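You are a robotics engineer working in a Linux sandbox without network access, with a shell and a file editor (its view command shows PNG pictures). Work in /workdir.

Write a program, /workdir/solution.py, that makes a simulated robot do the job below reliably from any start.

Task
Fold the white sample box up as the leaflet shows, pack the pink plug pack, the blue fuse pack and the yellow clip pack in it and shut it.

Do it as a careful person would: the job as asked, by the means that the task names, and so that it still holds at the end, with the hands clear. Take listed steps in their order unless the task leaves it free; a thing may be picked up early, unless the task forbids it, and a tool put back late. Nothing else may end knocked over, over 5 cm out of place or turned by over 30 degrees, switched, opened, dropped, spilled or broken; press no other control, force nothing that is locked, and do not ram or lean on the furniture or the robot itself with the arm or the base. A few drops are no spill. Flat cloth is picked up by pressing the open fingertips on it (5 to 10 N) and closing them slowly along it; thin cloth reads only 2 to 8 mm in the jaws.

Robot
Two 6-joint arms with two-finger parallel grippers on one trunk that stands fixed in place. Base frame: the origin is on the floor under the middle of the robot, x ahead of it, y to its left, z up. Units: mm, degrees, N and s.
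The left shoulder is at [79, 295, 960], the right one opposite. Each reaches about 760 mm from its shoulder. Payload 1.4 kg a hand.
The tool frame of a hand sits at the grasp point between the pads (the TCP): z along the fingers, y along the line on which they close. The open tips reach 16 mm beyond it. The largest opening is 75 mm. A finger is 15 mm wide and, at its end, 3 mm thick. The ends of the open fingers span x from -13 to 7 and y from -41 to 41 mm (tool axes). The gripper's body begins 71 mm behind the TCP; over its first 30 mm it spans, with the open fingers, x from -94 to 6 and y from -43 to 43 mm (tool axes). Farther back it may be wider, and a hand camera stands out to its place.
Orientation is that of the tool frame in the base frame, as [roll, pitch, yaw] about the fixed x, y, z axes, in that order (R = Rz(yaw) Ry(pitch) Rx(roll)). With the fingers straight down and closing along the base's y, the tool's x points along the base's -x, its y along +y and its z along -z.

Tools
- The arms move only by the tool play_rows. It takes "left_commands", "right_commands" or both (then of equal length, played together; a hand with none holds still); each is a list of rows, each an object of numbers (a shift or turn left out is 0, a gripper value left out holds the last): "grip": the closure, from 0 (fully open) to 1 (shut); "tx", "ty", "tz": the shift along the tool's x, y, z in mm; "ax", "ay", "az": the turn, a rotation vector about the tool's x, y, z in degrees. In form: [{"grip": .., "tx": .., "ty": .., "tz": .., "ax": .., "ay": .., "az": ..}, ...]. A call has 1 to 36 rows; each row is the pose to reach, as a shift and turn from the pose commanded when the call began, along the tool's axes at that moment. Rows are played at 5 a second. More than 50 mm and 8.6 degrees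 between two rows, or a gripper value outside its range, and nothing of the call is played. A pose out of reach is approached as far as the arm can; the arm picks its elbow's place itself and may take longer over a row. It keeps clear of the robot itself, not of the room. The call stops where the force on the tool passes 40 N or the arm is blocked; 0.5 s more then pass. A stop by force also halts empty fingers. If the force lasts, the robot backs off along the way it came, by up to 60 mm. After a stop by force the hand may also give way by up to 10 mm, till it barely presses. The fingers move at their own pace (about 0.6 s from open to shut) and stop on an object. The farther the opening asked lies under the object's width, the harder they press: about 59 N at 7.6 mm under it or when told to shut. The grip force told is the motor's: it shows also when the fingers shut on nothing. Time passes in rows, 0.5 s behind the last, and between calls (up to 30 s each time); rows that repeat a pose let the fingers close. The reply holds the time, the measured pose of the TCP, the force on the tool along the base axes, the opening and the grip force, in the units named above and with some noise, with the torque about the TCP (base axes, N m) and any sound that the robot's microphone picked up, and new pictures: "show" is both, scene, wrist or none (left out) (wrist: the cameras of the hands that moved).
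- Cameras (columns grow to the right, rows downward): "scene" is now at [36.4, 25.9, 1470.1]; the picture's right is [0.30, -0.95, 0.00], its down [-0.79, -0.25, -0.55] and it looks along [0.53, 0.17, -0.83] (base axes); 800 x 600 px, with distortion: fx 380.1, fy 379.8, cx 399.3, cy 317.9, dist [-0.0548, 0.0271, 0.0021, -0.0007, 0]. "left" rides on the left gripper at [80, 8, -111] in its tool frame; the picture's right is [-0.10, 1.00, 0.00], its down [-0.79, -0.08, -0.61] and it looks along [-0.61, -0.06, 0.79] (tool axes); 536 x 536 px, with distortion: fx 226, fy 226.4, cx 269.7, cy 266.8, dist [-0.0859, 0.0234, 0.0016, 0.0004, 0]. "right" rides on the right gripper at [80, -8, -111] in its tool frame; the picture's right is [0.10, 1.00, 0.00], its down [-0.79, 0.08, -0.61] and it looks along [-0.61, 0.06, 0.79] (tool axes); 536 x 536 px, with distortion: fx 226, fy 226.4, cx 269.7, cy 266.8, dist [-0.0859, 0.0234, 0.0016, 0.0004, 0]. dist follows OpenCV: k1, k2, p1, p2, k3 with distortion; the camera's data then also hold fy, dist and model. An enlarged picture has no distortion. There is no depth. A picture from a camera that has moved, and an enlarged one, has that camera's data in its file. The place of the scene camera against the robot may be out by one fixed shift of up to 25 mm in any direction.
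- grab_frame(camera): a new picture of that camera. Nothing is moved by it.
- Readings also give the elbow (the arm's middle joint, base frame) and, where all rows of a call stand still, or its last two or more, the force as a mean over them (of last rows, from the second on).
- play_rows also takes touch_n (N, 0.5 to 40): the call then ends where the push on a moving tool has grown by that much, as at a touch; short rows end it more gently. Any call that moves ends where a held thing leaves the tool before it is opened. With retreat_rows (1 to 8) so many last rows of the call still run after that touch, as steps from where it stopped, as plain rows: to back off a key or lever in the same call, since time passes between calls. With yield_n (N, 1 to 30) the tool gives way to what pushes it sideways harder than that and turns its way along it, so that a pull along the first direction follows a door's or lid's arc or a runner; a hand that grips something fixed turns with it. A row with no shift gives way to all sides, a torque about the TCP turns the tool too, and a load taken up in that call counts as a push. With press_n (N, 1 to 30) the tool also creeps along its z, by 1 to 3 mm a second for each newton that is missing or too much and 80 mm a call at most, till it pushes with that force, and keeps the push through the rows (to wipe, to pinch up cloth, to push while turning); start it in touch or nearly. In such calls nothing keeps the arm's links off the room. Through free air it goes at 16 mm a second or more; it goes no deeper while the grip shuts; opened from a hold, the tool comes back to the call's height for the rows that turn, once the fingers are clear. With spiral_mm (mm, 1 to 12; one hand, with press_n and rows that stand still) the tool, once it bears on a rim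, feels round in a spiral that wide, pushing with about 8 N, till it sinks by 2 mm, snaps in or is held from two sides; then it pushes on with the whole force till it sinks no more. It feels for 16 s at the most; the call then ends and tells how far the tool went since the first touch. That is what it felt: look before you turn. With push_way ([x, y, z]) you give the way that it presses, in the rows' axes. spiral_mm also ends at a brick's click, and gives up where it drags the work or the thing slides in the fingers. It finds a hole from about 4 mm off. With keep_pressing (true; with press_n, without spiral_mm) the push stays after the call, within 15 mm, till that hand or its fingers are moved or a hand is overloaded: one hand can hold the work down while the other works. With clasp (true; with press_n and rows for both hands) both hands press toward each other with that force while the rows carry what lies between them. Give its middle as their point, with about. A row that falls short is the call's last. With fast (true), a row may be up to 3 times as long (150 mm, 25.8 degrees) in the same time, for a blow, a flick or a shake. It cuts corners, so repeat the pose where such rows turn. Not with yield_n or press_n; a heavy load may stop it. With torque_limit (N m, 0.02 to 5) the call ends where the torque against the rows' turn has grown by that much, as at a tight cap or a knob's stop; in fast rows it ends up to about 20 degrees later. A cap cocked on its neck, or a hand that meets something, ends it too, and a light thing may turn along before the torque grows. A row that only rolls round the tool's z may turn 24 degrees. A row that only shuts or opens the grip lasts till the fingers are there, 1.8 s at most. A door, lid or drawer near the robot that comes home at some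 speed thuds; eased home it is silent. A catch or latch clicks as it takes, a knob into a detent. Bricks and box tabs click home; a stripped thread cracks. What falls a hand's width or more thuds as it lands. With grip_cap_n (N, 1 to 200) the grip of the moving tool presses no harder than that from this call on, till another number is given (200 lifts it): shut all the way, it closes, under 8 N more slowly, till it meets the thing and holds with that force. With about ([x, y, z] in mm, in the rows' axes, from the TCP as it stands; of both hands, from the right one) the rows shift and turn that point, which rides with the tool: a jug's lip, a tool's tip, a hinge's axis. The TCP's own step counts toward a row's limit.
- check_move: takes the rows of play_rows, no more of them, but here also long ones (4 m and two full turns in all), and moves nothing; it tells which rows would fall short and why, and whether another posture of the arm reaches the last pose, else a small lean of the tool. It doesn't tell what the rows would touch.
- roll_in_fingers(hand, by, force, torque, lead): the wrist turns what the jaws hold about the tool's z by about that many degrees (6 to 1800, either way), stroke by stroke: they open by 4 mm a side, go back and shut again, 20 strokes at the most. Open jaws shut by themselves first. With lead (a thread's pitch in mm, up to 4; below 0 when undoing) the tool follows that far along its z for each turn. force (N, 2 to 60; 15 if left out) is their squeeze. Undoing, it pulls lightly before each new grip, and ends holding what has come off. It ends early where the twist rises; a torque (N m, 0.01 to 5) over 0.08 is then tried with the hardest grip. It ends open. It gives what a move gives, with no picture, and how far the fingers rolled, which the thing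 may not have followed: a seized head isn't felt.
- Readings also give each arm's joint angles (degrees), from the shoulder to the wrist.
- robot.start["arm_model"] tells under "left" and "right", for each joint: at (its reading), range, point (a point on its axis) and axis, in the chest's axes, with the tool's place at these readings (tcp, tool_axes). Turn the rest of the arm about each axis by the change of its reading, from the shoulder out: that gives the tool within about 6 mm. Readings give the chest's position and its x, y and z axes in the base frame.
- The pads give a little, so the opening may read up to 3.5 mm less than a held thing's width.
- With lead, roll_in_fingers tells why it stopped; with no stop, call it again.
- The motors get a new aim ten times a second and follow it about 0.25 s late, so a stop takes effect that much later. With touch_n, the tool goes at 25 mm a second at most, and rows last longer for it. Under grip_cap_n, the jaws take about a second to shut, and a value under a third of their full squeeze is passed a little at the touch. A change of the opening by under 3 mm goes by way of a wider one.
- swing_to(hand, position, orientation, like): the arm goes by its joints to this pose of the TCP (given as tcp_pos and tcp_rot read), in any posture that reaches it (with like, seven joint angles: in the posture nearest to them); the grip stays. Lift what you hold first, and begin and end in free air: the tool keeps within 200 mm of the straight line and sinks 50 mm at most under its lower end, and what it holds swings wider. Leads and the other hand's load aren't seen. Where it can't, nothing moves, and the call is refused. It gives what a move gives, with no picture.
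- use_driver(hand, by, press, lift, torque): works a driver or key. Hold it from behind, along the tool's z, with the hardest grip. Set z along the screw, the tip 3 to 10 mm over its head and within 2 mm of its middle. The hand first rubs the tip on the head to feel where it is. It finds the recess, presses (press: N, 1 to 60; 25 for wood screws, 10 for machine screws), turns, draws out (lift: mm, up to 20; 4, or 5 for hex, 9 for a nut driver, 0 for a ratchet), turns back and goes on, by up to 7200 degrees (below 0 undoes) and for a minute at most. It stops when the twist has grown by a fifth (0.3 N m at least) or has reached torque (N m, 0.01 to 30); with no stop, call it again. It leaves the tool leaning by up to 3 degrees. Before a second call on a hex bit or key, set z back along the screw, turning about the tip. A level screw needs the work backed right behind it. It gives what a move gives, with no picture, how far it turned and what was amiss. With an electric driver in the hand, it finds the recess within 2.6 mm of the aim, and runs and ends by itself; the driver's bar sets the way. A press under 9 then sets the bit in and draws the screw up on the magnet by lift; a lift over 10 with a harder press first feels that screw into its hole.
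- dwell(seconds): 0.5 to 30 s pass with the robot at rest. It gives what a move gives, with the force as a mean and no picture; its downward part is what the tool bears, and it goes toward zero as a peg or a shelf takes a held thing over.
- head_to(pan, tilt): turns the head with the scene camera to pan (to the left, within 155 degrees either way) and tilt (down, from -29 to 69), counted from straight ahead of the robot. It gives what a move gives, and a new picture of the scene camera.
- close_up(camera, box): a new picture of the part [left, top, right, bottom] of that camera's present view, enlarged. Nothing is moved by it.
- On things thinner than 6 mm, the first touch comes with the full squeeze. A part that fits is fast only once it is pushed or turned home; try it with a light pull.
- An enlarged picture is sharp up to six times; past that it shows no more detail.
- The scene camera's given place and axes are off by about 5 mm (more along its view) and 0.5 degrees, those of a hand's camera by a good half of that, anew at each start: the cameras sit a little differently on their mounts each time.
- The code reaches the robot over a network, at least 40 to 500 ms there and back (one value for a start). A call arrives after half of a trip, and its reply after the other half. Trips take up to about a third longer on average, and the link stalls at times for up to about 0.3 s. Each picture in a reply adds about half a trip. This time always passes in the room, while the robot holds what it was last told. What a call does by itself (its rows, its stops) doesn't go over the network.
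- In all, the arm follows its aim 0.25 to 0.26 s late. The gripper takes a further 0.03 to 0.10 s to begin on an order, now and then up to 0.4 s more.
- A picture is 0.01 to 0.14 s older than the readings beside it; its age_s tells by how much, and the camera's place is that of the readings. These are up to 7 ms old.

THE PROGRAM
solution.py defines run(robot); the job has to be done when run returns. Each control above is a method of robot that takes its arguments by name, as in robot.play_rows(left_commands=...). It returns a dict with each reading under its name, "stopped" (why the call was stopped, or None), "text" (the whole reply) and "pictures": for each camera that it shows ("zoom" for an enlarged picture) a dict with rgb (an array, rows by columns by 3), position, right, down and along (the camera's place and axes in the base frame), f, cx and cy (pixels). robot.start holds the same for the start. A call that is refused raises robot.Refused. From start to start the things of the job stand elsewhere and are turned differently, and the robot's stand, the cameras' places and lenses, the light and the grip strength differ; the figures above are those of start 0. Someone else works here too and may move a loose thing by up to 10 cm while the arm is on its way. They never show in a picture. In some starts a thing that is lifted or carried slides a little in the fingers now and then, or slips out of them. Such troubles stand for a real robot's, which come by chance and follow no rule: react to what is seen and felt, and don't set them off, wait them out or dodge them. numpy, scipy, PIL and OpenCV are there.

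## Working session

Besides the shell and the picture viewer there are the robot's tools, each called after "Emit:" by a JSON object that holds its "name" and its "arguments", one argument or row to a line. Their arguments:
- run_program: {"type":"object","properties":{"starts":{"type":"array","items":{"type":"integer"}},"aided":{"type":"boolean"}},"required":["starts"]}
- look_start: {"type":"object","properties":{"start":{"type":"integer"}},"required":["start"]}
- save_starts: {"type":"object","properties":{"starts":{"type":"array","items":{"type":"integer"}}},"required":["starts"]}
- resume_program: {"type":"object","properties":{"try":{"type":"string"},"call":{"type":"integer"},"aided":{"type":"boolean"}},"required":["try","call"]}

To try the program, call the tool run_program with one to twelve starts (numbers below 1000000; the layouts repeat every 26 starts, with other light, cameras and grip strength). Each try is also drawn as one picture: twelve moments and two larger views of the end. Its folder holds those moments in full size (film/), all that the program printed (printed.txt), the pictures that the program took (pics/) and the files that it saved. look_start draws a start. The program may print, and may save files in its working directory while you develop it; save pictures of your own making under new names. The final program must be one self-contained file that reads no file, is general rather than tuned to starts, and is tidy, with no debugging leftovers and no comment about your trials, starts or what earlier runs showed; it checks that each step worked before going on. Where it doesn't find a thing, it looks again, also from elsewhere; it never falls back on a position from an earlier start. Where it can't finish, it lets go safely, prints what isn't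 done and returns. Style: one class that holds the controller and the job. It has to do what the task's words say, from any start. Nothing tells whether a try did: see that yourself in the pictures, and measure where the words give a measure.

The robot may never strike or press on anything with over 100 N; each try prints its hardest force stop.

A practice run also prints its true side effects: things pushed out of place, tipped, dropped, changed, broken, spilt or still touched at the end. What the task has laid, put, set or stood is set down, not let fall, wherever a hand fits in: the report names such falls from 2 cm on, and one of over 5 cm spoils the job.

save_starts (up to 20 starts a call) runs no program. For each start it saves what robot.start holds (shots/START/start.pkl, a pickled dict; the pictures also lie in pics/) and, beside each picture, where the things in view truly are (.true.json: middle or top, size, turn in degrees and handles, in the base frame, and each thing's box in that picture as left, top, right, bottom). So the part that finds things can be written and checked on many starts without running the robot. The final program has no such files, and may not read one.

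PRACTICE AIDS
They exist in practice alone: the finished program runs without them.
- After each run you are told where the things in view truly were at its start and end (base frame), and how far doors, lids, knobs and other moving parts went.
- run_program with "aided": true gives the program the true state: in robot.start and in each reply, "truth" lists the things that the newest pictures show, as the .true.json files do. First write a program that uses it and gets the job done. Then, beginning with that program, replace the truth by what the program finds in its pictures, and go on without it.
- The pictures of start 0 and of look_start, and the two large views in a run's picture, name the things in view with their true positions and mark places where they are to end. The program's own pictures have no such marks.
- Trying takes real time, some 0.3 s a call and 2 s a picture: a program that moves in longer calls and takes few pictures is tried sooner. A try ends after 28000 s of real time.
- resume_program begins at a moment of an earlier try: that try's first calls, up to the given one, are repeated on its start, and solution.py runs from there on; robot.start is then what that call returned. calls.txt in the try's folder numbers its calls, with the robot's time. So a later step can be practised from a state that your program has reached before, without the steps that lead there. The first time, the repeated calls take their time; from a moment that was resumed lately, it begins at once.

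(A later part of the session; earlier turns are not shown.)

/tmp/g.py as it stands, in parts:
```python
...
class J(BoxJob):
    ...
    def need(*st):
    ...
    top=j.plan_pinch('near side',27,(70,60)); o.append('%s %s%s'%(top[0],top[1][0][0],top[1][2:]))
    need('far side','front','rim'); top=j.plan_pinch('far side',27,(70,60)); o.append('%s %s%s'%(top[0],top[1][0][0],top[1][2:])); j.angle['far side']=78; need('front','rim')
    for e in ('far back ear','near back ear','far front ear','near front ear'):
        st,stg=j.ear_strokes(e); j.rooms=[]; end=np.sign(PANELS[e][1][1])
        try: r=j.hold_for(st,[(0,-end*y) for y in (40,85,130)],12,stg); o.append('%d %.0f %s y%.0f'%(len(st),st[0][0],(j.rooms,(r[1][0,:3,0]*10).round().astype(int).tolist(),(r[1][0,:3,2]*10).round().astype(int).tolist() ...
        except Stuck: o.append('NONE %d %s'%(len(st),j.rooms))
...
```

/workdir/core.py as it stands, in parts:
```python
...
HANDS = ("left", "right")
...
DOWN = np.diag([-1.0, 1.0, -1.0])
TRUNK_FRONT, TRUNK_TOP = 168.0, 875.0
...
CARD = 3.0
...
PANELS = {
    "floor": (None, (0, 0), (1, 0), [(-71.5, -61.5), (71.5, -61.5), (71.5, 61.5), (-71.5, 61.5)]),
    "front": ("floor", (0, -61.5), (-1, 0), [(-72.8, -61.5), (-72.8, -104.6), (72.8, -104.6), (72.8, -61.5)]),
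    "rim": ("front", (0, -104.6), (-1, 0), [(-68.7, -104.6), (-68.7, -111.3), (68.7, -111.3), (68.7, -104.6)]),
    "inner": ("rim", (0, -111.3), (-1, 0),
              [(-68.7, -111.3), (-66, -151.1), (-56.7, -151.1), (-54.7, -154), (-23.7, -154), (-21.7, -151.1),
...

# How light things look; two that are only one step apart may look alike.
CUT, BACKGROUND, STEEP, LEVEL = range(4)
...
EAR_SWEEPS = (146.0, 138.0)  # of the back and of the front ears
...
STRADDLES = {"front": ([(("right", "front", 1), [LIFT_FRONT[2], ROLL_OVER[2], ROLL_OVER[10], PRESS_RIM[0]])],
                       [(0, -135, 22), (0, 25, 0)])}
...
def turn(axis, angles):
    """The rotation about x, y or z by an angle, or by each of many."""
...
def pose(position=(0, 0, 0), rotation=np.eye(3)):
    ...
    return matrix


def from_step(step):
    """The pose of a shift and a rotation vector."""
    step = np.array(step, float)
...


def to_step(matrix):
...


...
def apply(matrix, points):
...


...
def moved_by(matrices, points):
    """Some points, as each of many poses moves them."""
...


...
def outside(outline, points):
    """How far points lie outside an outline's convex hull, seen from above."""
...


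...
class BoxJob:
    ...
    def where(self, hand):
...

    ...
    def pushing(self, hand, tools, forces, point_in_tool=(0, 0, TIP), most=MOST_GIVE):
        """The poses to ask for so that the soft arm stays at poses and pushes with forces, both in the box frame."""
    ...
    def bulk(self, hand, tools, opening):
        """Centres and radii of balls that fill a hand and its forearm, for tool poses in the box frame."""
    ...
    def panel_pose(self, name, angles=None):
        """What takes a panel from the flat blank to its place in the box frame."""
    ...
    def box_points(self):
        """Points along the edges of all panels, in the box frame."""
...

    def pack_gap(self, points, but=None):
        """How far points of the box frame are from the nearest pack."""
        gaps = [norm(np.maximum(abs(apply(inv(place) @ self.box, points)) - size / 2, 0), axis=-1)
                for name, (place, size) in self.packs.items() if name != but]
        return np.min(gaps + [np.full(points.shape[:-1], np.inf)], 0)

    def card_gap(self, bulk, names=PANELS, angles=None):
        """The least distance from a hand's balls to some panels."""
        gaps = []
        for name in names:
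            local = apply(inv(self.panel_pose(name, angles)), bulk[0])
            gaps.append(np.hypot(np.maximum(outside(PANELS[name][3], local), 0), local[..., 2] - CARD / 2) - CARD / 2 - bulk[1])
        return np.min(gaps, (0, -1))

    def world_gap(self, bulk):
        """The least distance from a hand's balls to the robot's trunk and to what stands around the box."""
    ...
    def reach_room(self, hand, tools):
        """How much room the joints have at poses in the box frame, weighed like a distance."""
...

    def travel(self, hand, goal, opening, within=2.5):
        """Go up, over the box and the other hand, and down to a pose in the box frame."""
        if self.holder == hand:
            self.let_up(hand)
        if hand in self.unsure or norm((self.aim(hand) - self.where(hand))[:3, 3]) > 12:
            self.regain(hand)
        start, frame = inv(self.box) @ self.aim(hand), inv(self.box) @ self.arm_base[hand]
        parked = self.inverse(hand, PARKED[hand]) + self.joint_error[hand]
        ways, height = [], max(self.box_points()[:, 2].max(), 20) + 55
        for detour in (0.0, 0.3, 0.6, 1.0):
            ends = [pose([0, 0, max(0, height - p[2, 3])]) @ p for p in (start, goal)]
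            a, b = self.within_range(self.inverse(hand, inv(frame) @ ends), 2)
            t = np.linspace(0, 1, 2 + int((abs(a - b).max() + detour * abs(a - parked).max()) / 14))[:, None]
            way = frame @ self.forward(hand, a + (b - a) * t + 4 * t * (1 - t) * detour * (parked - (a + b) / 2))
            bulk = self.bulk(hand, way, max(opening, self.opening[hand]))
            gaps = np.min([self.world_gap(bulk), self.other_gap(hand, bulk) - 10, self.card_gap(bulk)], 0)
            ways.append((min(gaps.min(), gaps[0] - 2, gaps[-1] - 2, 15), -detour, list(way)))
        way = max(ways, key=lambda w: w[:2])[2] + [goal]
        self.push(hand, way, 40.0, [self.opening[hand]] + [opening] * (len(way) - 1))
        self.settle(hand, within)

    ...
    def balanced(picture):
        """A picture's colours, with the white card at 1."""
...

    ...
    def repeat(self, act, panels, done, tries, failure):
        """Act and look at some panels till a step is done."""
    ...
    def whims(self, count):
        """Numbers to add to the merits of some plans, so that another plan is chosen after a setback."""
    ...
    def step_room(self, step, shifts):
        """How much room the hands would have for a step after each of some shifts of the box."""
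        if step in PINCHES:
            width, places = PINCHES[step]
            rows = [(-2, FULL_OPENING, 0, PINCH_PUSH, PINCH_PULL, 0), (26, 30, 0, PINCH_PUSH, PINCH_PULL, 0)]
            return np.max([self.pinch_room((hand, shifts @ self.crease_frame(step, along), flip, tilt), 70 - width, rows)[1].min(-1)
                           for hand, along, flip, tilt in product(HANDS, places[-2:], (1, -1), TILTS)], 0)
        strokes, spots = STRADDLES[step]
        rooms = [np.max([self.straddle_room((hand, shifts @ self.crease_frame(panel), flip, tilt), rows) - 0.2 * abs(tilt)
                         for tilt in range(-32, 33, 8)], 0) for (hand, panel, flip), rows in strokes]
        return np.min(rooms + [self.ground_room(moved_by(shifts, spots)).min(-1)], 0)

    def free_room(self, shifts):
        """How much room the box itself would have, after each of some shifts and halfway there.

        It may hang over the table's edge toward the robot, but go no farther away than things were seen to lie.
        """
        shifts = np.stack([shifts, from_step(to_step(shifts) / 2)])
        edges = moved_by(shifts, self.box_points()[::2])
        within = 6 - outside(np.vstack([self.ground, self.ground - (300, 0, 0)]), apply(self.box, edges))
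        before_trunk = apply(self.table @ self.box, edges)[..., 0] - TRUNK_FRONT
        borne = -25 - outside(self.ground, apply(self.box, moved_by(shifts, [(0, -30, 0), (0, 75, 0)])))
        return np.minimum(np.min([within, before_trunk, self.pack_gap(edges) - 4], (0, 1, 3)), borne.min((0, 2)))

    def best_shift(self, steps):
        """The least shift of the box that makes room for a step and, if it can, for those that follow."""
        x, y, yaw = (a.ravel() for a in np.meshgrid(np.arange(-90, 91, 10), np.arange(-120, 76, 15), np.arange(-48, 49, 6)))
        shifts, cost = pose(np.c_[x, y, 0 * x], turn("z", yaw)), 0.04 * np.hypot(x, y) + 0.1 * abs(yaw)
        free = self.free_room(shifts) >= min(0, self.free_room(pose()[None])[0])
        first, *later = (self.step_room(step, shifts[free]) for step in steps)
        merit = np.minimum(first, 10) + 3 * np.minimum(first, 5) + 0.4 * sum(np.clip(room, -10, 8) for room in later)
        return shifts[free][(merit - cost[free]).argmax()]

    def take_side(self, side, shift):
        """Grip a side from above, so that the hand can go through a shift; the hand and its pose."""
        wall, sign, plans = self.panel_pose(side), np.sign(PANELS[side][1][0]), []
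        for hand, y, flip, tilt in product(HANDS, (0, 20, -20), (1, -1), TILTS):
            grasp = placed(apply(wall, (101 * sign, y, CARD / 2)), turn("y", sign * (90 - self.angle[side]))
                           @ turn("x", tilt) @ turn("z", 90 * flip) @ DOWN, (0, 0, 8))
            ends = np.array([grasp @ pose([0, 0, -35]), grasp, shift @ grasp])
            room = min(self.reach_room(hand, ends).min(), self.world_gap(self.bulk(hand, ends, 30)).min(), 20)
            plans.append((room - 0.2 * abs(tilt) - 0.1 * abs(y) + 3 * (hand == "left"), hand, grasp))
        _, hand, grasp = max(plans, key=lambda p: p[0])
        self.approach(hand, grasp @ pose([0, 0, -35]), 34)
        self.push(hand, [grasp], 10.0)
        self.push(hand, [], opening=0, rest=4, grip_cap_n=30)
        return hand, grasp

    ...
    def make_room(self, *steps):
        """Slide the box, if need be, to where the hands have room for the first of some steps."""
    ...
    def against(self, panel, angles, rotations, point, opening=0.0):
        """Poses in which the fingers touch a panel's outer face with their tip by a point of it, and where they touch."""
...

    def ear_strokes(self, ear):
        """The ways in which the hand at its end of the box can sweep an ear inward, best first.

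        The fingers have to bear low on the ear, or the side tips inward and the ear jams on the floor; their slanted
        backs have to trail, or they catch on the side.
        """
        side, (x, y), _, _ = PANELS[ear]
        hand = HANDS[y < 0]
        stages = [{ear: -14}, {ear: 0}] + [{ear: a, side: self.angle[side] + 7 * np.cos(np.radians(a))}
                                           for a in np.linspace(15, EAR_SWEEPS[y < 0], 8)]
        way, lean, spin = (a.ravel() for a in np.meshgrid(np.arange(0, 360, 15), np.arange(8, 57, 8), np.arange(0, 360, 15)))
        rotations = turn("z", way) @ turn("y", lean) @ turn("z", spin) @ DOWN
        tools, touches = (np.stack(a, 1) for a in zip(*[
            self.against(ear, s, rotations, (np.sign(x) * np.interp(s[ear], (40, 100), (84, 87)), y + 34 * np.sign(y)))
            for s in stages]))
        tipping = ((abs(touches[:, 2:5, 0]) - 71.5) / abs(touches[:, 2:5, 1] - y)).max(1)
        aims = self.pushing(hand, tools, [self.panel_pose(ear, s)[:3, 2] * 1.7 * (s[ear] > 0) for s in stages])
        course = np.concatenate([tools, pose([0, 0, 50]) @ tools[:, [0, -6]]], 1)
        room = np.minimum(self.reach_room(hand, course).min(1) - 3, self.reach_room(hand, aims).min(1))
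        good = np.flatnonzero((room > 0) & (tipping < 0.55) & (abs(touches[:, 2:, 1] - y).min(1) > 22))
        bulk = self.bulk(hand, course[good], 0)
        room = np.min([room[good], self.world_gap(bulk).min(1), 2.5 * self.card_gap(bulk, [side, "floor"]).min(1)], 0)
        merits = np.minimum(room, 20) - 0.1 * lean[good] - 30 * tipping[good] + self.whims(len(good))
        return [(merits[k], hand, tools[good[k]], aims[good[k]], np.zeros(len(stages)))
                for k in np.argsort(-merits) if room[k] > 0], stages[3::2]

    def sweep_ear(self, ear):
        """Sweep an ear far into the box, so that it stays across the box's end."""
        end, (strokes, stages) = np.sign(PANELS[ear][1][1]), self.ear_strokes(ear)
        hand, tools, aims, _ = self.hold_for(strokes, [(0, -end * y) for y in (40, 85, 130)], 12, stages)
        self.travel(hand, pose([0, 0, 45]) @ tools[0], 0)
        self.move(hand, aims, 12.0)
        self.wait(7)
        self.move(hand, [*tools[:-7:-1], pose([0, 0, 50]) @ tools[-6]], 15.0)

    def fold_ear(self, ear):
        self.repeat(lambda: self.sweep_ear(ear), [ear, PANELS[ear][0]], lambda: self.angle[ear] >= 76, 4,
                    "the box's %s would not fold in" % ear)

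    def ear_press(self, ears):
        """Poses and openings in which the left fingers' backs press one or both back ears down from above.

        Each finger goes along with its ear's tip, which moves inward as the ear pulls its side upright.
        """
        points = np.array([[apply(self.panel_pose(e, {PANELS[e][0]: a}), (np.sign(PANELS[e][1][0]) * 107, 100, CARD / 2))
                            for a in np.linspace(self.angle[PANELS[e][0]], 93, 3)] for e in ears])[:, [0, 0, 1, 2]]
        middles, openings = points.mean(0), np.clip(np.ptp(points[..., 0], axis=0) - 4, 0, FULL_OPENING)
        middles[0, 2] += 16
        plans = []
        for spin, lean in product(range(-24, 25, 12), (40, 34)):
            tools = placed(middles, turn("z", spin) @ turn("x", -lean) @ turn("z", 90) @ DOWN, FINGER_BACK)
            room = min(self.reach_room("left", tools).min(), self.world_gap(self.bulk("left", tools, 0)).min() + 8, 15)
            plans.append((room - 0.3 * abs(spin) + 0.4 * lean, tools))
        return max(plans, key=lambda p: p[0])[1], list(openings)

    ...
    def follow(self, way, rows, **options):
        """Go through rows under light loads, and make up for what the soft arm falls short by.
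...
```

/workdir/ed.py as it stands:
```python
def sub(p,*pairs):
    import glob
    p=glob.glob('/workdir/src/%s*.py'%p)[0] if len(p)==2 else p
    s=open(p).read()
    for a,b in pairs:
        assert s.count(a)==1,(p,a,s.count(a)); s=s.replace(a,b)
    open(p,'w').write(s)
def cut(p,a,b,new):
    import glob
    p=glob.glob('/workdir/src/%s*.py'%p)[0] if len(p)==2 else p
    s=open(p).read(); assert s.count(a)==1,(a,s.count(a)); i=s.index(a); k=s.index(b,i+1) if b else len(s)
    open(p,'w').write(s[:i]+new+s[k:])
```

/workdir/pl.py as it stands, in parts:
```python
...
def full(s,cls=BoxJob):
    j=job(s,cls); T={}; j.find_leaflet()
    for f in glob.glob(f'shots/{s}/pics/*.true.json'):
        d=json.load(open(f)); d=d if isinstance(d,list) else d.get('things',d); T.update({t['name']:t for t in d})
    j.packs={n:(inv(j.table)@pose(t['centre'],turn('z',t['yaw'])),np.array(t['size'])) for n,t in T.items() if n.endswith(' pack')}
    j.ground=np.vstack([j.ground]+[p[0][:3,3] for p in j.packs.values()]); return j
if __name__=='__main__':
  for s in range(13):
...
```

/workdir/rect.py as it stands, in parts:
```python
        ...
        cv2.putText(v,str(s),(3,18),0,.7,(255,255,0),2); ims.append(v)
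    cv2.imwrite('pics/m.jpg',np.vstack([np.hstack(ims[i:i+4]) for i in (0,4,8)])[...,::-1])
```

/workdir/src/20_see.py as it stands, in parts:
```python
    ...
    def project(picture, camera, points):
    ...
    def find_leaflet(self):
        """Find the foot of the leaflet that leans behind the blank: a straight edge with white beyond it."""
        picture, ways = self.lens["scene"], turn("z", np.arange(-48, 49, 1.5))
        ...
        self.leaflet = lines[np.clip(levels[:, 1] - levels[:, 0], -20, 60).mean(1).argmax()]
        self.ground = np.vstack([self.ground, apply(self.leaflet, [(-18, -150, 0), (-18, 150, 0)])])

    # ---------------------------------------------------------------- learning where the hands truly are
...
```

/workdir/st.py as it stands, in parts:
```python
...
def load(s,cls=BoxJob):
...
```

```bash
cd /workdir && cat > /tmp/e.py <<'E'
from ed import *
sub('45',('side: self.angle[side] + 7 * np.cos(np.radians(a))}','side: np.interp(a, (55, 140), (89, 72))}'))
E
python3 /tmp/e.py;  python3 /tmp/g.py | sed -e 's/, /,/g' | cut -d'|' -f3-
```

```text
 14 -1 ([25],[-7,-7,0],[5,-5,-7]) y-39 | 122 5 ([25],[3,-10,0],[1,0,-10]) y-81 | 1 -6 ([25],[-9,-4,-3],[0,5,-8]) y37 | 1 -18 ([25],[-7,7,0],[2,2,-10]) y33 press 64 30 11s
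 11 -5 [25] y-83 | 74 4 [25] y-127 | NONE 0 [] | 56 7 [25] y38 press 44 27 7s
 41 5 [25] y-79 | 52 6 [25] y-37 | NONE 0 [] | 68 5 [25] y34 press 45 28 5s
 33 3 [25] y-39 | 61 6 [25] y-79 | NONE 0 [] | 70 4 [25] y80 press 45 28 7s
 64 5 [25] y-79 | 38 4 [24] y-124 | 2 -18 [25] y35 | 56 7 [25] y42 press 64 26 7s
 62 5 [25] y-126 | 55 4 [25] y-124 | NONE 0 [] | 59 7 [25] y42 press 72 30 7s
 6 -5 [25] y-38 | 100 5 [25] y-36 | 6 -9 [25] y34 | 36 7 [25] y39 press 93 30 9s
 11 -5 ([25],[-9,-5,0],[4,-6,-7]) y-36 | 82 4 ([25],[-2,-10,-1],[3,1,-10]) y-33 | 3 -12 ([25],[-7,-5,-5],[0,7,-7]) y41 | 52 7 ([25],[7,-5,-5],[0,6,-8]) y36 press 61 30 4s
 11 -5 ([25],[-9,-5,0],[4,-6,-7]) y-36 | 97 4 ([25],[0,-10,0],[1,0,-10]) y-38 | 38 7 ([25],[-7,-5,-5],[0,6,-8]) y40 | 12 3 ([25],[7,-5,-5],[0,6,-8]) y42 press 103 30 4s
 36 3 [24] y-41 | 47 6 [25] y-90 | NONE 0 [] | 52 4 [25] y38 press 55 27 8s
 62 5 ([25],[-3,-10,0],[-1,0,-10]) y-126 | 60 4 ([25],[0,-10,0],[1,0,-10]) y-34 | 22 7 ([25],[-7,-5,-5],[0,6,-8]) y34 | 1 -20 ([25],[8,-3,-5],[-2,7,-7]) y42 press 120 30 8s
 64 5 [25] y-79 | 47 4 [25] y-81 | NONE 0 [] | 55 7 [25] y42 press 70 30 6s
 12 -5 [25] y-34 | 86 5 [25] y-43 | NONE 0 [] | 56 7 [25] y38 press 50 30 6s
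```

```bash
cd /workdir && cat > /tmp/h.py <<'E'
from pl import *
for s,ear in ((1,'far front ear'),(3,'far front ear'),(9,'far front ear'),(11,'far front ear'),(10,'near front ear'),(0,'near front ear')):
    j=self=full(s); j.angle['near side']=78
    for st in (('far side','front','rim'),('front','rim')):
        if j.step_room(st[0],pose()[None])[0]<=0: j.box=j.box@j.best_shift(st)
        j.angle['far side']=72
    side,(x,y),_,_=PANELS[ear]; hand=HANDS[y<0]
    stages = [{ear: -14}, {ear: 0}] + [{ear: a, side: np.interp(a, (55, 140), (89, 72))} for a in np.linspace(15, EAR_SWEEPS[y < 0], 8)]
    way, lean, spin = (a.ravel() for a in np.meshgrid(np.arange(0, 360, 20), np.arange(8, 57, 8), np.arange(0, 360, 20)))
    rotations = turn("z", way) @ turn("y", lean) @ turn("z", spin) @ DOWN; o=[]
    for k,g in enumerate(stages):
        T,c=self.against(ear, g, rotations, (np.sign(x) * np.interp(g[ear], (40, 100), (84, 87)), y + 34 * np.sign(y)))
        r=abs(c[:,1]-y); ok=(r>22)&((abs(c[:,0])-71.5)/r<(.55 if 2<=k<5 else 9)); a=np.flatnonzero(ok&(self.reach_room(hand,T)>8)); b=self.bulk(hand,T[a],0)
        o.append('%d/%d'%(len(a),((self.world_gap(b)>5)&(self.card_gap(b,[side,'floor'])>3)).sum()))
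    print(s,ear,to_step(inv(j.box)@j.leaflet)[[0,1,5]],*o)
E
python3 /tmp/h.py
```

```text
1 far front ear [148. -38. -17.] 41/0 83/3 17/5 35/16 59/29 308/243 315/274 287/253 255/225 220/197
3 far front ear [132. -91. -34.] 0/0 7/0 9/2 17/5 32/11 219/164 237/204 225/199 200/184 167/156
9 far front ear [ 148. -107.  -43.] 0/0 0/0 0/0 5/2 12/5 94/64 116/98 118/100 106/90 88/79
11 far front ear [134. -56. -22.] 117/0 160/3 33/3 62/13 98/45 396/300 391/332 354/304 314/274 268/233
10 near front ear [177. -19.  -6.] 906/234 952/299 363/107 359/146 307/157 860/647 793/647 742/635 718/611 709/579
0 near front ear [173. 117.   6.] 802/339 845/400 326/102 337/116 301/130 694/446 615/440 542/404 512/392 492/378
```

```bash
cd /workdir && cat > /tmp/e.py <<'E'
from ed import *
cut('45','    def ear_strokes(','    def sweep_ear','''    def ear_courses(self, ear):
        """The stages of an ear's sweep, the courses on which shut fingers can do it, and their merits, best first.

        The fingers have to bear low on the ear and far from its crease, or the side tips inward and the ear jams.
        """
        side, (x, y), _, _ = PANELS[ear]
        angles = np.linspace(15, EAR_SWEEPS[y < 0], 8)
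        stages = [{ear: -14}, {ear: 0}] + [{ear: a, side: np.interp(a, (55, 140), (84, 72))} for a in angles]
        way, lean, spin = (a.ravel() for a in np.meshgrid(np.arange(0, 360, 20), np.arange(8, 57, 8), np.arange(0, 360, 20)))
        rotations = turn("z", way) @ turn("y", lean) @ turn("z", spin) @ DOWN
        tools, touches = (np.stack(a, 1) for a in zip(*[
            self.against(ear, s, rotations, (np.sign(x) * np.interp(s[ear], (40, 100), (84, 87)), y + 35 * np.sign(y)))
            for s in stages]))
        heights, radii = np.moveaxis(abs(touches[:, 2:] - (np.sign(x) * 71.5, y)), -1, 0)
        tipping = (heights * np.cos(np.radians(angles)) / radii).max(1)
        merits = 0.5 * np.minimum(radii.min(1), 32) - 0.1 * lean - 30 * tipping
        good = [k for k in np.argsort(-merits) if tipping[k] < 0.75 and radii[k].min() > 22]
        return stages, tools[good], merits[good]

    def hand_room(self, hand, tools, opening=0.0):
        """How much room a hand has at some poses, in its joints and among what stands around."""
        return np.minimum(self.reach_room(hand, tools) - 3, self.world_gap(self.bulk(hand, tools, opening)))

    def ear_strokes(self, ear):
        """The ways in which the hand at its end of the box can sweep an ear inward, best first."""
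        hand, (stages, tools, merits) = HANDS["front" in ear], self.ear_courses(ear)
        aims = self.pushing(hand, tools, [self.panel_pose(ear, s)[:3, 2] * 1.7 * (s[ear] > 0) for s in stages])
        room = self.hand_room(hand, np.concatenate([aims[:, ::3], pose([0, 0, 50]) @ tools[:, [0, -6]]], 1)).min(1)
        room = np.minimum(room, 2.5 * self.card_gap(self.bulk(hand, tools, 0), [PANELS[ear][0], "floor"]).min(1))
        merits = merits + np.minimum(room, 15) + self.whims(len(room))
        return [(merits[k], hand, tools[k], aims[k], np.zeros(len(stages))) for k in np.argsort(-merits) if room[k] > 0], stages[3::2]

''')
cut('45','    def fold_ear(','    def ear_press','''    def fold_ear(self, ear, *later):
        def act():
            self.make_room(ear, *later)
            self.sweep_ear(ear)

        self.repeat(act, [ear, PANELS[ear][0]], lambda: self.angle[ear] >= 74, 5, "the box's %s would not fold in" % ear)

''')
sub('35',('''        strokes, spots = STRADDLES[step]
''','''        if step.endswith(" ear"):
            courses = self.ear_courses(step)[1]
            return np.max([self.hand_room(HANDS["front" in step], shifts[:, None] @ [start, pose([0, 0, 50]) @ start]).min(1) - 4
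                           for start in courses[::1 + len(courses) * len(shifts) // 20000, 0]], 0)
        strokes, spots = STRADDLES[step]
'''))
E
python3 /tmp/e.py; python3 - <<'E'
from ed import *
sub('/tmp/g.py',("need('far side','front','rim')","need('far side','far front ear','front')"),("; need('front','rim')",""),("st,stg=j.ear","need(e,'far front ear','front'); st,stg=j.ear"),
("j.box=j.box@j.best_shift(st)","j.box=j.box@j.best_shift(st); o.append('>%s'%to_step(j.box)[[0,1,5]])"),("    T,w=","    need('rim','front'); need('front'); o.append('F%.0f'%j.step_room('front',pose()[None])[0])\n    T,w="),("if s in (0,7,8,10)","if s in (3,)"))
E
python3 /tmp/g.py | sed -e 's/, /,/g' -e 's/  */ /g' -e 's/\[25\] //g'
```

```text
0 [439. 124. -12.] 30 l(1,-15) | >[ -30. -105. 6.] | 30 l(1,0) | 90 12 y-36 | 183 19 y-36 | 22 9 y36 | 33 10 y82 | >[ -30. -105. 12.] | F17 press 98 30 9s
1 [473. 86. 6.] 30 l(-1,15) | >[-20. 0. 0.] | 30 l(1,-15) | 68 12 y-38 | 147 17 y-83 | >[-50. 0. 0.] | 15 5 y86 | 93 16 y35 | F41 press 41 26 9s
2 [439. 37. 9.] 30 l(1,0) | 30 l(-1,-15) | 95 15 y-39 | 139 17 y-37 | 9 4 y86 | 112 16 y35 | F57 press 45 28 5s
3 [447. 93. 14.] 30 l(1,15) | 30 l(-1,-15) | 94 15 ([25],[-5,7,-5],[-1,-6,-8]) y-40 | 157 17 ([25],[-8,-6,2],[1,-4,-9]) y-84 | >[-50. 0. -6.] | 15 9 ([25],[-7,7,-3],[6,2,-8]) y81 | 87 16 ([25],[-8,6,1],[0,3,-10]) y35 | F57 press 59 27 8s
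4 [403. 185. 16.] 30 l(1,0) | 30 l(-1,0) | 98 15 y-34 | 141 17 y-84 | >[-40. -15. -12.] | 30 9 y36 | 57 16 y35 | >[-47. 2. 0.] | F13 press 66 26 16s
5 [416. 172. 12.] 30 l(1,0) | 30 l(-1,0) | 103 15 y-38 | 110 17 y-34 | 1 3 y84 | 83 16 y35 | >[-10. -15. 0.] | F14 press 72 30 9s
6 [448. 123. -15.] 26 l(-1,0) | >[-30. -15. 6.] | 30 l(1,0) | 67 12 y-37 | 156 17 y-38 | 66 14 y34 | 72 16 y35 | F8 press 77 30 11s
7 [458. 43. -5.] 30 l(-1,0) | 30 l(1,-15) | 70 12 y-36 | 159 17 y-37 | 38 9 y43 | 110 16 y35 | F65 press 61 30 6s
8 [410. 37. -18.] 30 l(-1,0) | 30 l(1,0) | 68 12 y-37 | 168 17 y-36 | 72 15 y83 | 46 15 y36 | F58 press 103 30 8s
9 [520. 124. 32.] 30 l(1,30) | 30 l(-1,-30) | 82 13 y-85 | 151 17 y-90 | >[-60. 0. 12.] | NONE 0 [] | 44 15 y41 | >[-60. 0. 12.] | >[-37. -11. 6.] | F-20 press 50 30 13s
10 [375. 131. -7.] 30 l(-1,0) | 30 l(-1,0) | 104 15 y-39 | 78 16 y-37 | 61 15 y39 | 20 12 y38 | F49 press 120 30 5s
11 [378. 144. 11.] 30 l(1,0) | 30 l(-1,0) | 105 15 y-36 | 82 16 y-81 | >[-30. -15. 0.] | 12 6 y81 | 34 16 y41 | F54 press 56 30 13s
12 [497. 108. 7.] 30 l(-1,15) | >[ 0. -30. 6.] | 30 l(1,-15) | 77 12 y-38 | 174 18 y-43 | >[7. 1. 0.] | NONE 0 [] | 80 16 y33 | >[ -3. -29. 6.] | F10 press 50 30 14s
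```

```bash
cd /workdir && cat > /tmp/e.py <<'E'
from ed import *
cut('45','        good = [k for k in np.argsort(-merits) if tipping','    def sweep_ear','''        good = np.flatnonzero((tipping < 0.75) & (radii.min(1) > 22))
        good = good[self.card_gap(self.bulk(HANDS[y < 0], tools[good], 0), [side, "floor"]).min(1) > 3]
        return stages, tools[good], merits[good]

    def ear_room(self, ear, courses):
        """How much room the hand at an ear's end of the box has on some courses, and over their ends."""
        tools = np.concatenate([courses[:, ::3], pose([0, 0, 50]) @ courses[:, [0, -6]]], 1)
        return self.hand_room(HANDS["front" in ear], tools, 0).min(1)

    def ear_strokes(self, ear):
        """The strokes that sweep an ear inward, best first, and some stages of the sweep."""
        hand, (stages, tools, merits) = HANDS["front" in ear], self.ear_courses(ear)
        aims = self.pushing(hand, tools, [self.panel_pose(ear, s)[:3, 2] * 1.7 * (s[ear] > 0) for s in stages])
        room = self.ear_room(ear, tools)
        merits = merits + np.minimum(room, 15) + self.whims(len(room))
        return [(merits[k], hand, tools[k], aims[k], np.zeros(len(stages))) for k in np.argsort(-merits) if room[k] > -4], stages[3::2]

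''')
sub('45',('and their merits, best first.','and their merits.'))
sub('15',('    def travel(self','''    def hand_room(self, hand, tools, opening):
        """How much room a hand has at some poses, in its joints and among what stands around."""
        return np.minimum(self.reach_room(hand, tools) - 3, self.world_gap(self.bulk(hand, tools, opening)))

    def travel(self'''))
cut('35','            return np.max([self.hand_room(HANDS["front" in step]','        strokes, spots','''            best = courses[np.argsort(-self.ear_room(step, courses))[:4]]
            return np.max([self.ear_room(step, shifts[:, None] @ course) for course in best], 0) - 2
''')
E
python3 /tmp/e.py; python3 /tmp/g.py | sed -e 's/, /,/g' -e 's/  */ /g' -e 's/\[25\] //g' | grep -E '^(0|1|4|5|9|12) '
```

```text
0 [439. 124. -12.] 30 l(1,-15) | >[ -30. -105. 6.] | 30 l(1,0) | 95 12 y-36 | 188 19 y-36 | 25 9 y36 | 38 10 y82 | >[ -30. -105. 12.] | F17 press 98 30 13s
1 [473. 86. 6.] 30 l(-1,15) | >[-20. 0. 0.] | 30 l(1,-15) | 77 12 y-38 | 157 17 y-83 | >[-50. 0. 0.] | 20 5 y86 | 104 16 y35 | F41 press 41 26 11s
4 [390. 179. 28.] 30 l(1,0) | 30 l(-1,0) | 104 15 y-34 | 156 17 y-84 | >[-60. 0. 12.] | 2 -0 y35 | 83 16 y36 | F28 press 12 10 7s
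5 [416. 172. 12.] 30 l(1,0) | 30 l(-1,0) | 108 15 y-38 | 126 17 y-34 | 2 3 y84 | 96 16 y36 | >[-10. -15. 0.] | F14 press 72 30 8s
9 [505. 130. 32.] 30 l(1,30) | 30 l(-1,-30) | 88 13 y-85 | 164 17 y-90 | >[-20. -15. -6.] | NONE 0 [] | 61 15 y39 | >[-38. 2. 6.] | >[-48. 1. 6.] | F-11 press 53 27 10s
12 [497. 108. 7.] 30 l(-1,15) | >[ 0. -30. 6.] | 30 l(1,-15) | 83 12 y-38 | 181 18 y-43 | >[7. 1. 0.] | 1 -7 y83 | 88 16 y33 | >[ -3. -29. 6.] | F10 press 50 30 12s
```

```bash
cd /workdir && cat > top.py <<'E'
from pl import *
def plan(j,tag=''):
    im=np.full((330,500,3),255,np.uint8); px=lambda P:np.int32(np.c_[260-P[:,1]/2,370-P[:,0]/2])
    def poly(T,P,c): cv2.polylines(im,[px(apply(T,np.pad(P,((0,0),(0,3-len(P[0]))))))],True,c,1,cv2.LINE_AA)
    for n,p in PANELS.items(): poly(j.table@j.box@j.panel_pose(n),p[3],(0,0,0))
    for n,(T,s) in j.packs.items(): poly(j.table@T,np.array([(1,1),(1,-1),(-1,-1),(-1,1)])*s[:2]/2,(200,0,200))
    poly(j.table,cv2.convexHull(np.float32(j.ground[:,:2]))[:,0],(0,170,0)); poly(j.table@j.leaflet,[(0,-400),(0,400),(-300,400),(-300,-400)],(255,0,0))
    for h in HANDS:
        for r in (500,560): cv2.circle(im,tuple(map(int,px(j.shoulder[h][None])[0])),r//2,(150,150,255),1)
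    cv2.putText(im,str(tag),(3,18),0,.7,(0,0,0),2); return im
if __name__=='__main__': cv2.imwrite('pics/m.jpg',np.hstack([plan(full(int(s)),s) for s in sys.argv[1:]]))
E
python3 top.py 9 12 4
```

```text
(no output)
```

View /workdir/pics/m.jpg

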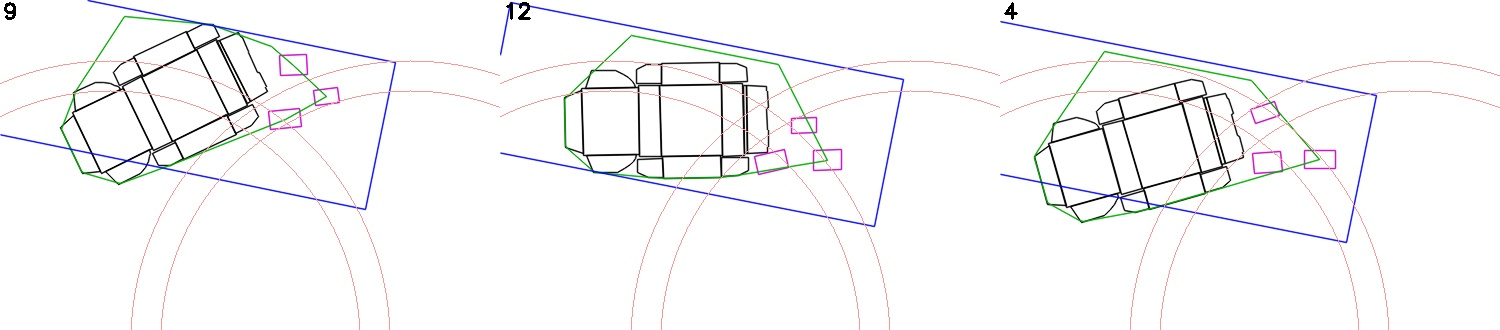

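```bash
cd /workdir && cat > /tmp/e.py <<'E'
from ed import *
sub('20',('''        self.ground = np.vstack([self.ground, apply(self.leaflet, [(-18, -150, 0), (-18, 150, 0)])])
''','''
    def survey_table(self):
        """Note where the table surely is free: the leaflet stands square on it, and the blank and the packs lie on it."""
        lying = np.vstack([self.box_points()] + [place[:3, 3] for place, _ in self.packs.values()])
        square = apply(inv(self.leaflet), lying)
        (near, right, _), left = square.min(0), square[:, 1].max()
        self.ground = np.vstack([lying, apply(self.leaflet, [(x, y, 0) for x in (near + 15, -18) for y in (right, left - 30)])])
'''))
sub('/workdir/pl.py',('j.ground=np.vstack([j.ground]+[p[0][:3,3] for p in j.packs.values()])','j.survey_table()'))
sub('35',('np.arange(-90, 91, 10), np.arange(-120, 76, 15), np.arange(-48, 49, 6)','np.arange(-132, 73, 12), np.arange(-120, 76, 15), np.arange(-36, 37, 6)'))
E
python3 /tmp/e.py; python3 /tmp/g.py | sed -e 's/, /,/g' -e 's/  */ /g' -e 's/\[25\] //g' | grep -E '^(0|1|4|5|9|12) '
```

```text
0 [434. 126. -18.] 30 l(1,-15) | >[ -36. -105. 6.] | 30 l(1,0) | 98 12 y-36 | 188 19 y-36 | 29 9 y36 | 34 9 y34 | F9 press 79 30 8s
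1 [475. 86. 6.] 30 l(-1,15) | >[-24. 0. 0.] | 30 l(1,-15) | 80 12 y-39 | 155 17 y-83 | >[-48. 0. 0.] | 20 3 y86 | 104 16 y35 | F40 press 41 27 9s
4 [386. 194. 16.] 30 l(1,0) | 30 l(-1,0) | 104 15 y-34 | 156 17 y-84 | >[-60. 15. 0.] | 22 9 y82 | 73 16 y35 | F14 press 75 10 7s
5 [414. 171. 12.] 30 l(1,0) | 30 l(-1,0) | 108 15 y-38 | 126 17 y-34 | 2 3 y84 | 96 16 y36 | >[-12. -15. 0.] | F15 press 72 30 7s
9 [439. 130. -10.] 30 l(1,30) | 30 l(-1,-30) | 88 13 y-85 | 164 17 y-90 | >[-108. 30. -36.] | 68 9 y42 | 43 10 y82 | F14 press 106 23 8s
12 [497. 108. 7.] 30 l(-1,15) | >[ 0. -30. 6.] | 30 l(1,-15) | 83 12 y-38 | 181 18 y-43 | >[9. 1. 0.] | 1 -9 y84 | 87 16 y33 | >[ -3. -29. 6.] | F10 press 50 30 12s
```

```bash
cd /workdir && cat > /tmp/e.py <<'E'
from ed import *
cut('35','    def free_room(','    def take_side','''    def shift_costs(self, shifts):
        """What speaks against each of some shifts of the box; the first of them is none.

        The box may hang over the table's edge, and nudge a pack that surely stays on the table.
        """
        stages = np.stack([shifts, from_step(to_step(shifts) / 2)])
        edges = moved_by(self.box @ stages, self.box_points()[::2])
        toward_robot = self.ground - 300 * self.leaflet[:3, 0]
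        within = 6 - outside(np.vstack([self.ground, toward_robot]), edges).max((0, 2))
        before_trunk = apply(self.table, edges)[..., 0].min((0, 2)) - TRUNK_FRONT
        borne = -25 - outside(self.ground, moved_by(self.box @ shifts, [(0, -30, 0), (0, 75, 0)])).max(1)
        room = np.min([within, before_trunk, borne], 0)
        steps = abs(to_step(shifts))
        costs = np.where(room < min(room[0], 0), np.inf, 0.04 * norm(steps[:, :2], axis=1) + 0.1 * steps[:, 5])
        for name, (place, _) in self.packs.items():
            nudged = self.pack_gap(apply(inv(self.box), edges), [name]).min((0, 2))
            stays = outside(self.ground, (self.box @ shifts @ inv(self.box) @ place)[:, :3, 3]) < -3
            costs += np.where(nudged < min(4, max(nudged[0], 0.1)), np.where(stays, 9, np.inf), 0)
        return np.r_[0, costs[1:]]

    def best_shift(self, steps):
        """The least shift of the box that makes room for a step and, if it can, for those that follow."""
        x, y, yaw = (np.r_[0, a.ravel()] for a in np.meshgrid(range(-132, 73, 12), range(-120, 76, 15), range(-36, 37, 6)))
        shifts = pose(np.c_[x, y, 0 * x], turn("z", yaw))
        costs = self.shift_costs(shifts)
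        shifts, costs = shifts[costs < np.inf], costs[costs < np.inf]
        first, *later = (self.step_room(step, shifts) for step in steps)
        merits = np.minimum(first, 10) + 3 * np.minimum(first, 5) + 0.4 * sum(np.clip(room, -15, 8) for room in later)
        return shifts[(merits - costs).argmax()]

''')
cut('15','    def pack_gap(','    def card_gap','''    def pack_gap(self, points, names=PACKS):
        """How far points of the box frame are from the nearest of some packs."""
        gaps = [norm(np.maximum(abs(apply(inv(place) @ self.box, points)) - size / 2, 0), axis=-1)
                for name, (place, size) in self.packs.items() if name in names]
        return np.min(gaps + [np.full(points.shape[:-1], np.inf)], 0)

''')
sub('00',('# How light things look;','''# The packs: each one's size, and its hue.
PACKS = {"pink plug pack": ((62, 36, 19), 340), "blue fuse pack": ((50, 30, 18), 215), "yellow clip pack": ((55, 40, 19), 50)}

# How light things look;'''))
E
python3 /tmp/e.py; python3 /tmp/g.py | sed -e 's/, /,/g' -e 's/  */ /g' -e 's/\[25\] //g' | grep -E '^(0|6|9|12) '; cat > /tmp/h.py <<'E'
from st import *
ims=[]
for f in sorted(glob.glob('/workdir/runs/071_start*/packs.pkl')):
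    p,c,s=pickle.load(open(f,'rb')); ims.append(cv2.resize(p['rgb'][...,::-1],(480,360),interpolation=cv2.INTER_AREA))
cv2.imwrite('/workdir/pics/m.jpg',np.vstack([np.hstack(ims[:3]),np.hstack(ims[3:6])]))
E
python3 /tmp/h.py
```

```text
0 [434. 126. -18.] 30 l(1,-15) | >[ -36. -105. 6.] | 30 l(1,0) | 98 12 y-36 | 188 19 y-36 | 29 9 y36 | 34 9 y34 | F9 press 79 30 12s
6 [443. 125. -15.] 26 l(-1,0) | >[-36. -15. 6.] | 30 l(1,0) | 75 12 y-38 | 159 17 y-38 | 80 15 y37 | 74 16 y35 | F10 press 82 30 9s
9 [443. 148. 26.] 30 l(1,30) | 30 l(-1,-30) | 88 13 y-85 | 164 17 y-90 | >[-96. 45. 0.] | NONE 0 [] | 78 16 y42 | F20 press 43 10 7s
12 [440. 147. 19.] 30 l(-1,15) | >[-48. 15. 24.] | 30 l(-1,0) | 105 15 y-34 | 129 17 y-84 | >[-59. 10. 18.] | 4 0 y38 | 86 16 y35 | F23 press 23 10 9s
```

View /workdir/pics/m.jpg

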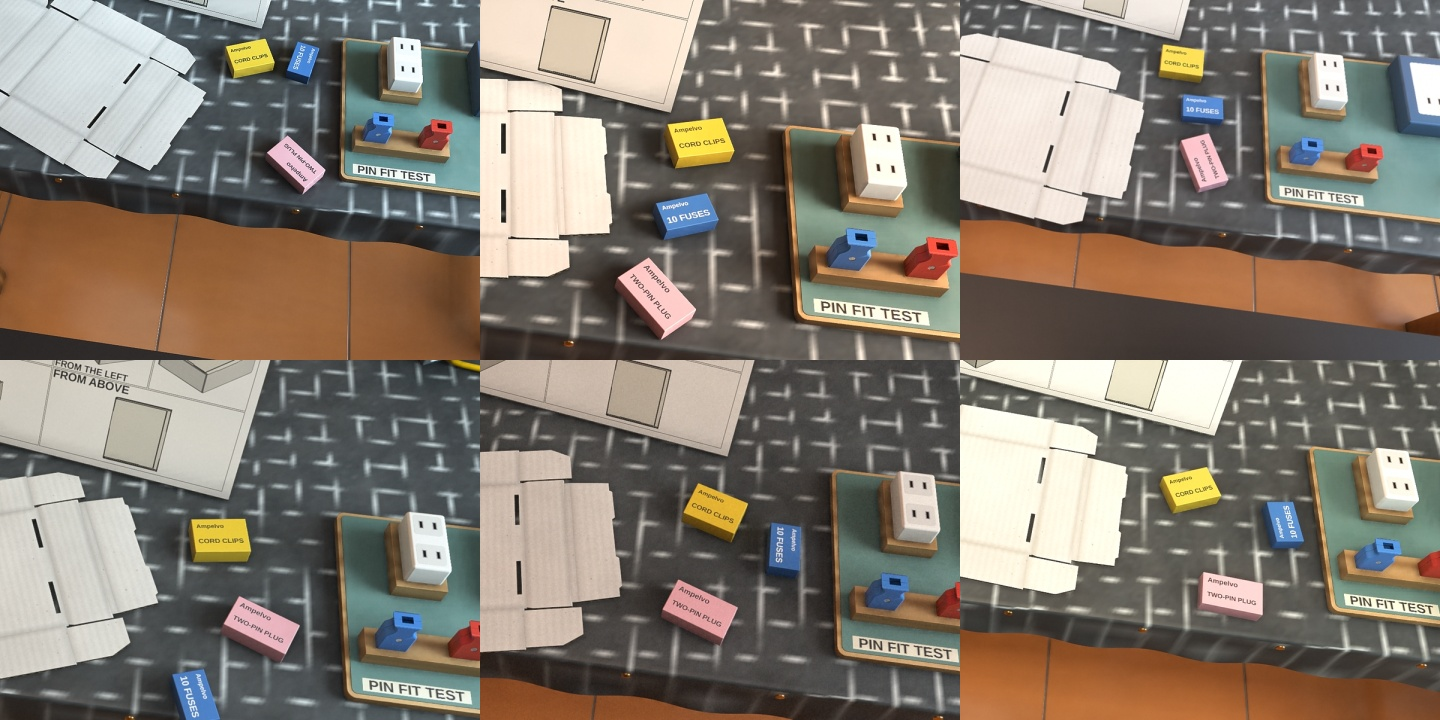

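```bash
cd /workdir && cat > src/60_packs.py <<'E'
    # ---------------------------------------------------------------- the packs

    def patches(self, picture, colour):
        """The outlines of the larger patches of a colour in a picture."""
        colours = cv2.GaussianBlur(self.balanced(picture), (0, 0), 1.0) + 0.04
        alike = norm(colours / colours.max(2, keepdims=True) - colour, axis=2) < 0.52 * norm(np.subtract(colour, 1))
        mask = cv2.morphologyEx((alike & (colours.max(2) > 0.2)).astype(np.uint8), cv2.MORPH_CLOSE, np.ones((3, 3)))
        outlines, _ = cv2.findContours(cv2.morphologyEx(mask, cv2.MORPH_OPEN, np.ones((3, 3))), cv2.RETR_EXTERNAL,
                                       cv2.CHAIN_APPROX_SIMPLE)
        return [o[:, 0] for o in sorted(outlines, key=cv2.contourArea)[-4:] if cv2.contourArea(o) > 150]

    def fit_pack(self, view, outline, size):
        """By how much a pack of some size misses an outline at best, and its place then.

        The lower part of the pack may be hidden by a wall of the box.
        """
        picture, camera = view
        ways = turn("z", np.arange(0, 360, 10))[:, :2, 0].T
        ray = camera[:3, :3] @ [*((outline.min(0) + outline.max(0)) / 2 - (picture["cx"], picture["cy"])), picture["f"]]
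        middle = camera[:3, 3] + ray * (size[2] / 2 - camera[2, 3]) / ray[2]
        height = size[2] / 2 + CARD * (outside(PANELS["floor"][3], apply(inv(self.box), middle)) < 0)
        scale = (middle - camera[:3, 3]) @ camera[:3, 2] / picture["f"]

        def misfit(guess):
            x, y, yaw, hidden = guess
            corners = np.maximum(CORNERS * size / 2, (-99, -99, min(abs(hidden), size[2]) - size[2] / 2))
            pixels = self.project(picture, camera, corners @ turn("z", yaw).T + (x, y, height))
            return np.r_[((pixels @ ways).max(0) - (outline @ ways).max(0)) * scale, 0.2 * hidden]

        fit = min((least_squares(misfit, [*middle[:2], yaw, 2], max_nfev=25) for yaw in range(10, 180, 45)), key=lambda f: f.cost)
        return fit.fun.std() + abs(fit.fun.mean()), pose([*fit.x[:2], height], turn("z", fit.x[2]))

    def spot_pack(self, view, name, near=None):
        """Find a pack in a view, lying on any of its faces; False if it isn't there."""
        (length, width, depth), colour = PACKS[name]
        fits = []
        for outline in self.patches(view[0], colour):
            for doubt, size in ((0, (length, width, depth)), (0.7, (length, depth, width))):
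                miss, place = self.fit_pack(view, outline, np.array(size))
                if miss + doubt < 2.6 and (near is None or norm((place - near)[:2, 3]) < 14):
                    fits.append((miss + doubt, place, np.array(size)))
        if fits:
            self.packs[name] = min(fits, key=lambda f: f[0])[1:]
        return bool(fits)

E
python3 - <<'E'
from ed import *
cut('00','# The packs: each','# How light things look;','''# The packs: each one's size, and its colour against the white card.
PACKS = {"pink plug pack": ((62, 36, 19), (1, 0.72, 0.8)), "blue fuse pack": ((50, 30, 18), (0.25, 0.56, 1)),
         "yellow clip pack": ((55, 40, 19), (1, 0.87, 0.22))}
CORNERS = np.array(list(product((-1, 1), repeat=3)))

''')
E
cat > /tmp/h.py <<'E'
from st import *
np.set_printoptions(precision=2)
for f in sorted(glob.glob('/workdir/runs/071_start*/packs.pkl')):
    p,c,s=pickle.load(open(f,'rb')); j=load(s); T=dict(eval(re.search(r"\[\('.*",open(f[:-9]+'log.txt').read())[0])); t=time.time(); o=[]
    for n,(sz,col) in PACKS.items():
        if n[:4] not in T: continue
        tr=T[n[:4]]; u=j.project(p,c,apply(pose([*tr[:2],19],turn('z',tr[2])),CORNERS*[19,11,0])).astype(int).clip(0,(799,599)); k=np.median(j.balanced(p)[u[:,1],u[:,0]],0)+.04
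        ok=j.spot_pack((p,c),n); e=(to_step(j.packs[n][0])[[0,1,5]]-tr+90)%180-90 if ok else np.zeros(1)
        o.append('%s %s %s'%(k/k.max(),e.round().astype(int),[float(round(j.fit_pack((p,c),q,np.array(sz))[0],1)) for q in j.patches(p,col)]))
    print(f[23:-10],' | '.join(o),'%.1f'%(time.time()-t))
E
python3 /tmp/h.py | sed 's/  */ /g'
```

```text
0 [1. 0.79 0.85] [-2 1 -1] [28.8, 28.8, 15.0, 0.6] | [0.38 0.64 1. ] [0 1 1] [5.4, 0.5] | [1. 0.89 0.32] [-1 1 0] [50.0, 22.3, 0.5, 239.0] 1.9
1 [1. 0.76 0.8 ] [0] [11.6, 46.0, 8.0, 63.3] | [0.48 0.69 1. ] [-3 1 0] [5.6, 0.9] | [1. 0.9 0.32] [-1 1 0] [9.4, 84.1, 0.3, 24.0] 1.6
10 [1. 0.81 0.86] [-4 4 -2] [11.3, 12.2, 1.3, 57.9] | [0.58 0.72 1. ] [-3 0 -1] [7.6, 0.6, 26.0] | [1. 0.93 0.35] [-3 0 1] [18.0, 0.6, 65.6, 128.1] 1.8
3 [1. 0.78 0.84] [-2 4 0] [30.4, 25.2, 19.7, 0.8] | [0.41 0.66 1. ] [ 0 1 -2] [5.2, 1.8] | [1. 0.86 0.28] [-1 2 0] [7.6, 66.1, 15.3, 0.4] 1.6
5 [1. 0.76 0.81] [0 3 0] [15.3, 9.2, 8.0, 0.7] | [0.56 0.73 1. ] [0 3 0] [6.4, 0.6] | [1. 0.86 0.33] [0 2 0] [63.0, 15.6, 0.6, 99.5] 1.6
7 [1. 0.86 0.88] [-3 5 -1] [28.0, 0.6] | [0.52 0.74 1. ] [-3 3 -2] [5.3, 0.6] | [1. 0.94 0.42] [-2 2 0] [80.8, 16.4, 0.5, 198.7] 1.5
```

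```bash
cd /workdir && cat > /tmp/i.py <<'E'
from st import *
ims=[]
for k in (1,7,10):
    p,c,s=pickle.load(open(f'/workdir/runs/071_start{k}/packs.pkl','rb')); j=load(s)
    C=cv2.GaussianBlur(j.balanced(p),(0,0),1.)+.04; col=PACKS['pink plug pack'][1]; d=norm(C/C.max(2,keepdims=True)-col,axis=2)/norm(np.subtract(col,1))
    a=np.uint8(255*np.clip(1.02-d,0,1)); b=np.uint8(255*np.clip((C[...,0]-C[...,1])/.25,0,1)*(C[...,2]>C[...,1]*.92)); ims.append(np.vstack([cv2.resize(x,(400,300),interpolation=cv2.INTER_AREA) for x in (a,b)]))
cv2.imwrite('/workdir/pics/m.jpg',np.hstack(ims))
E
python3 /tmp/i.py
```

```text
(no output)
```

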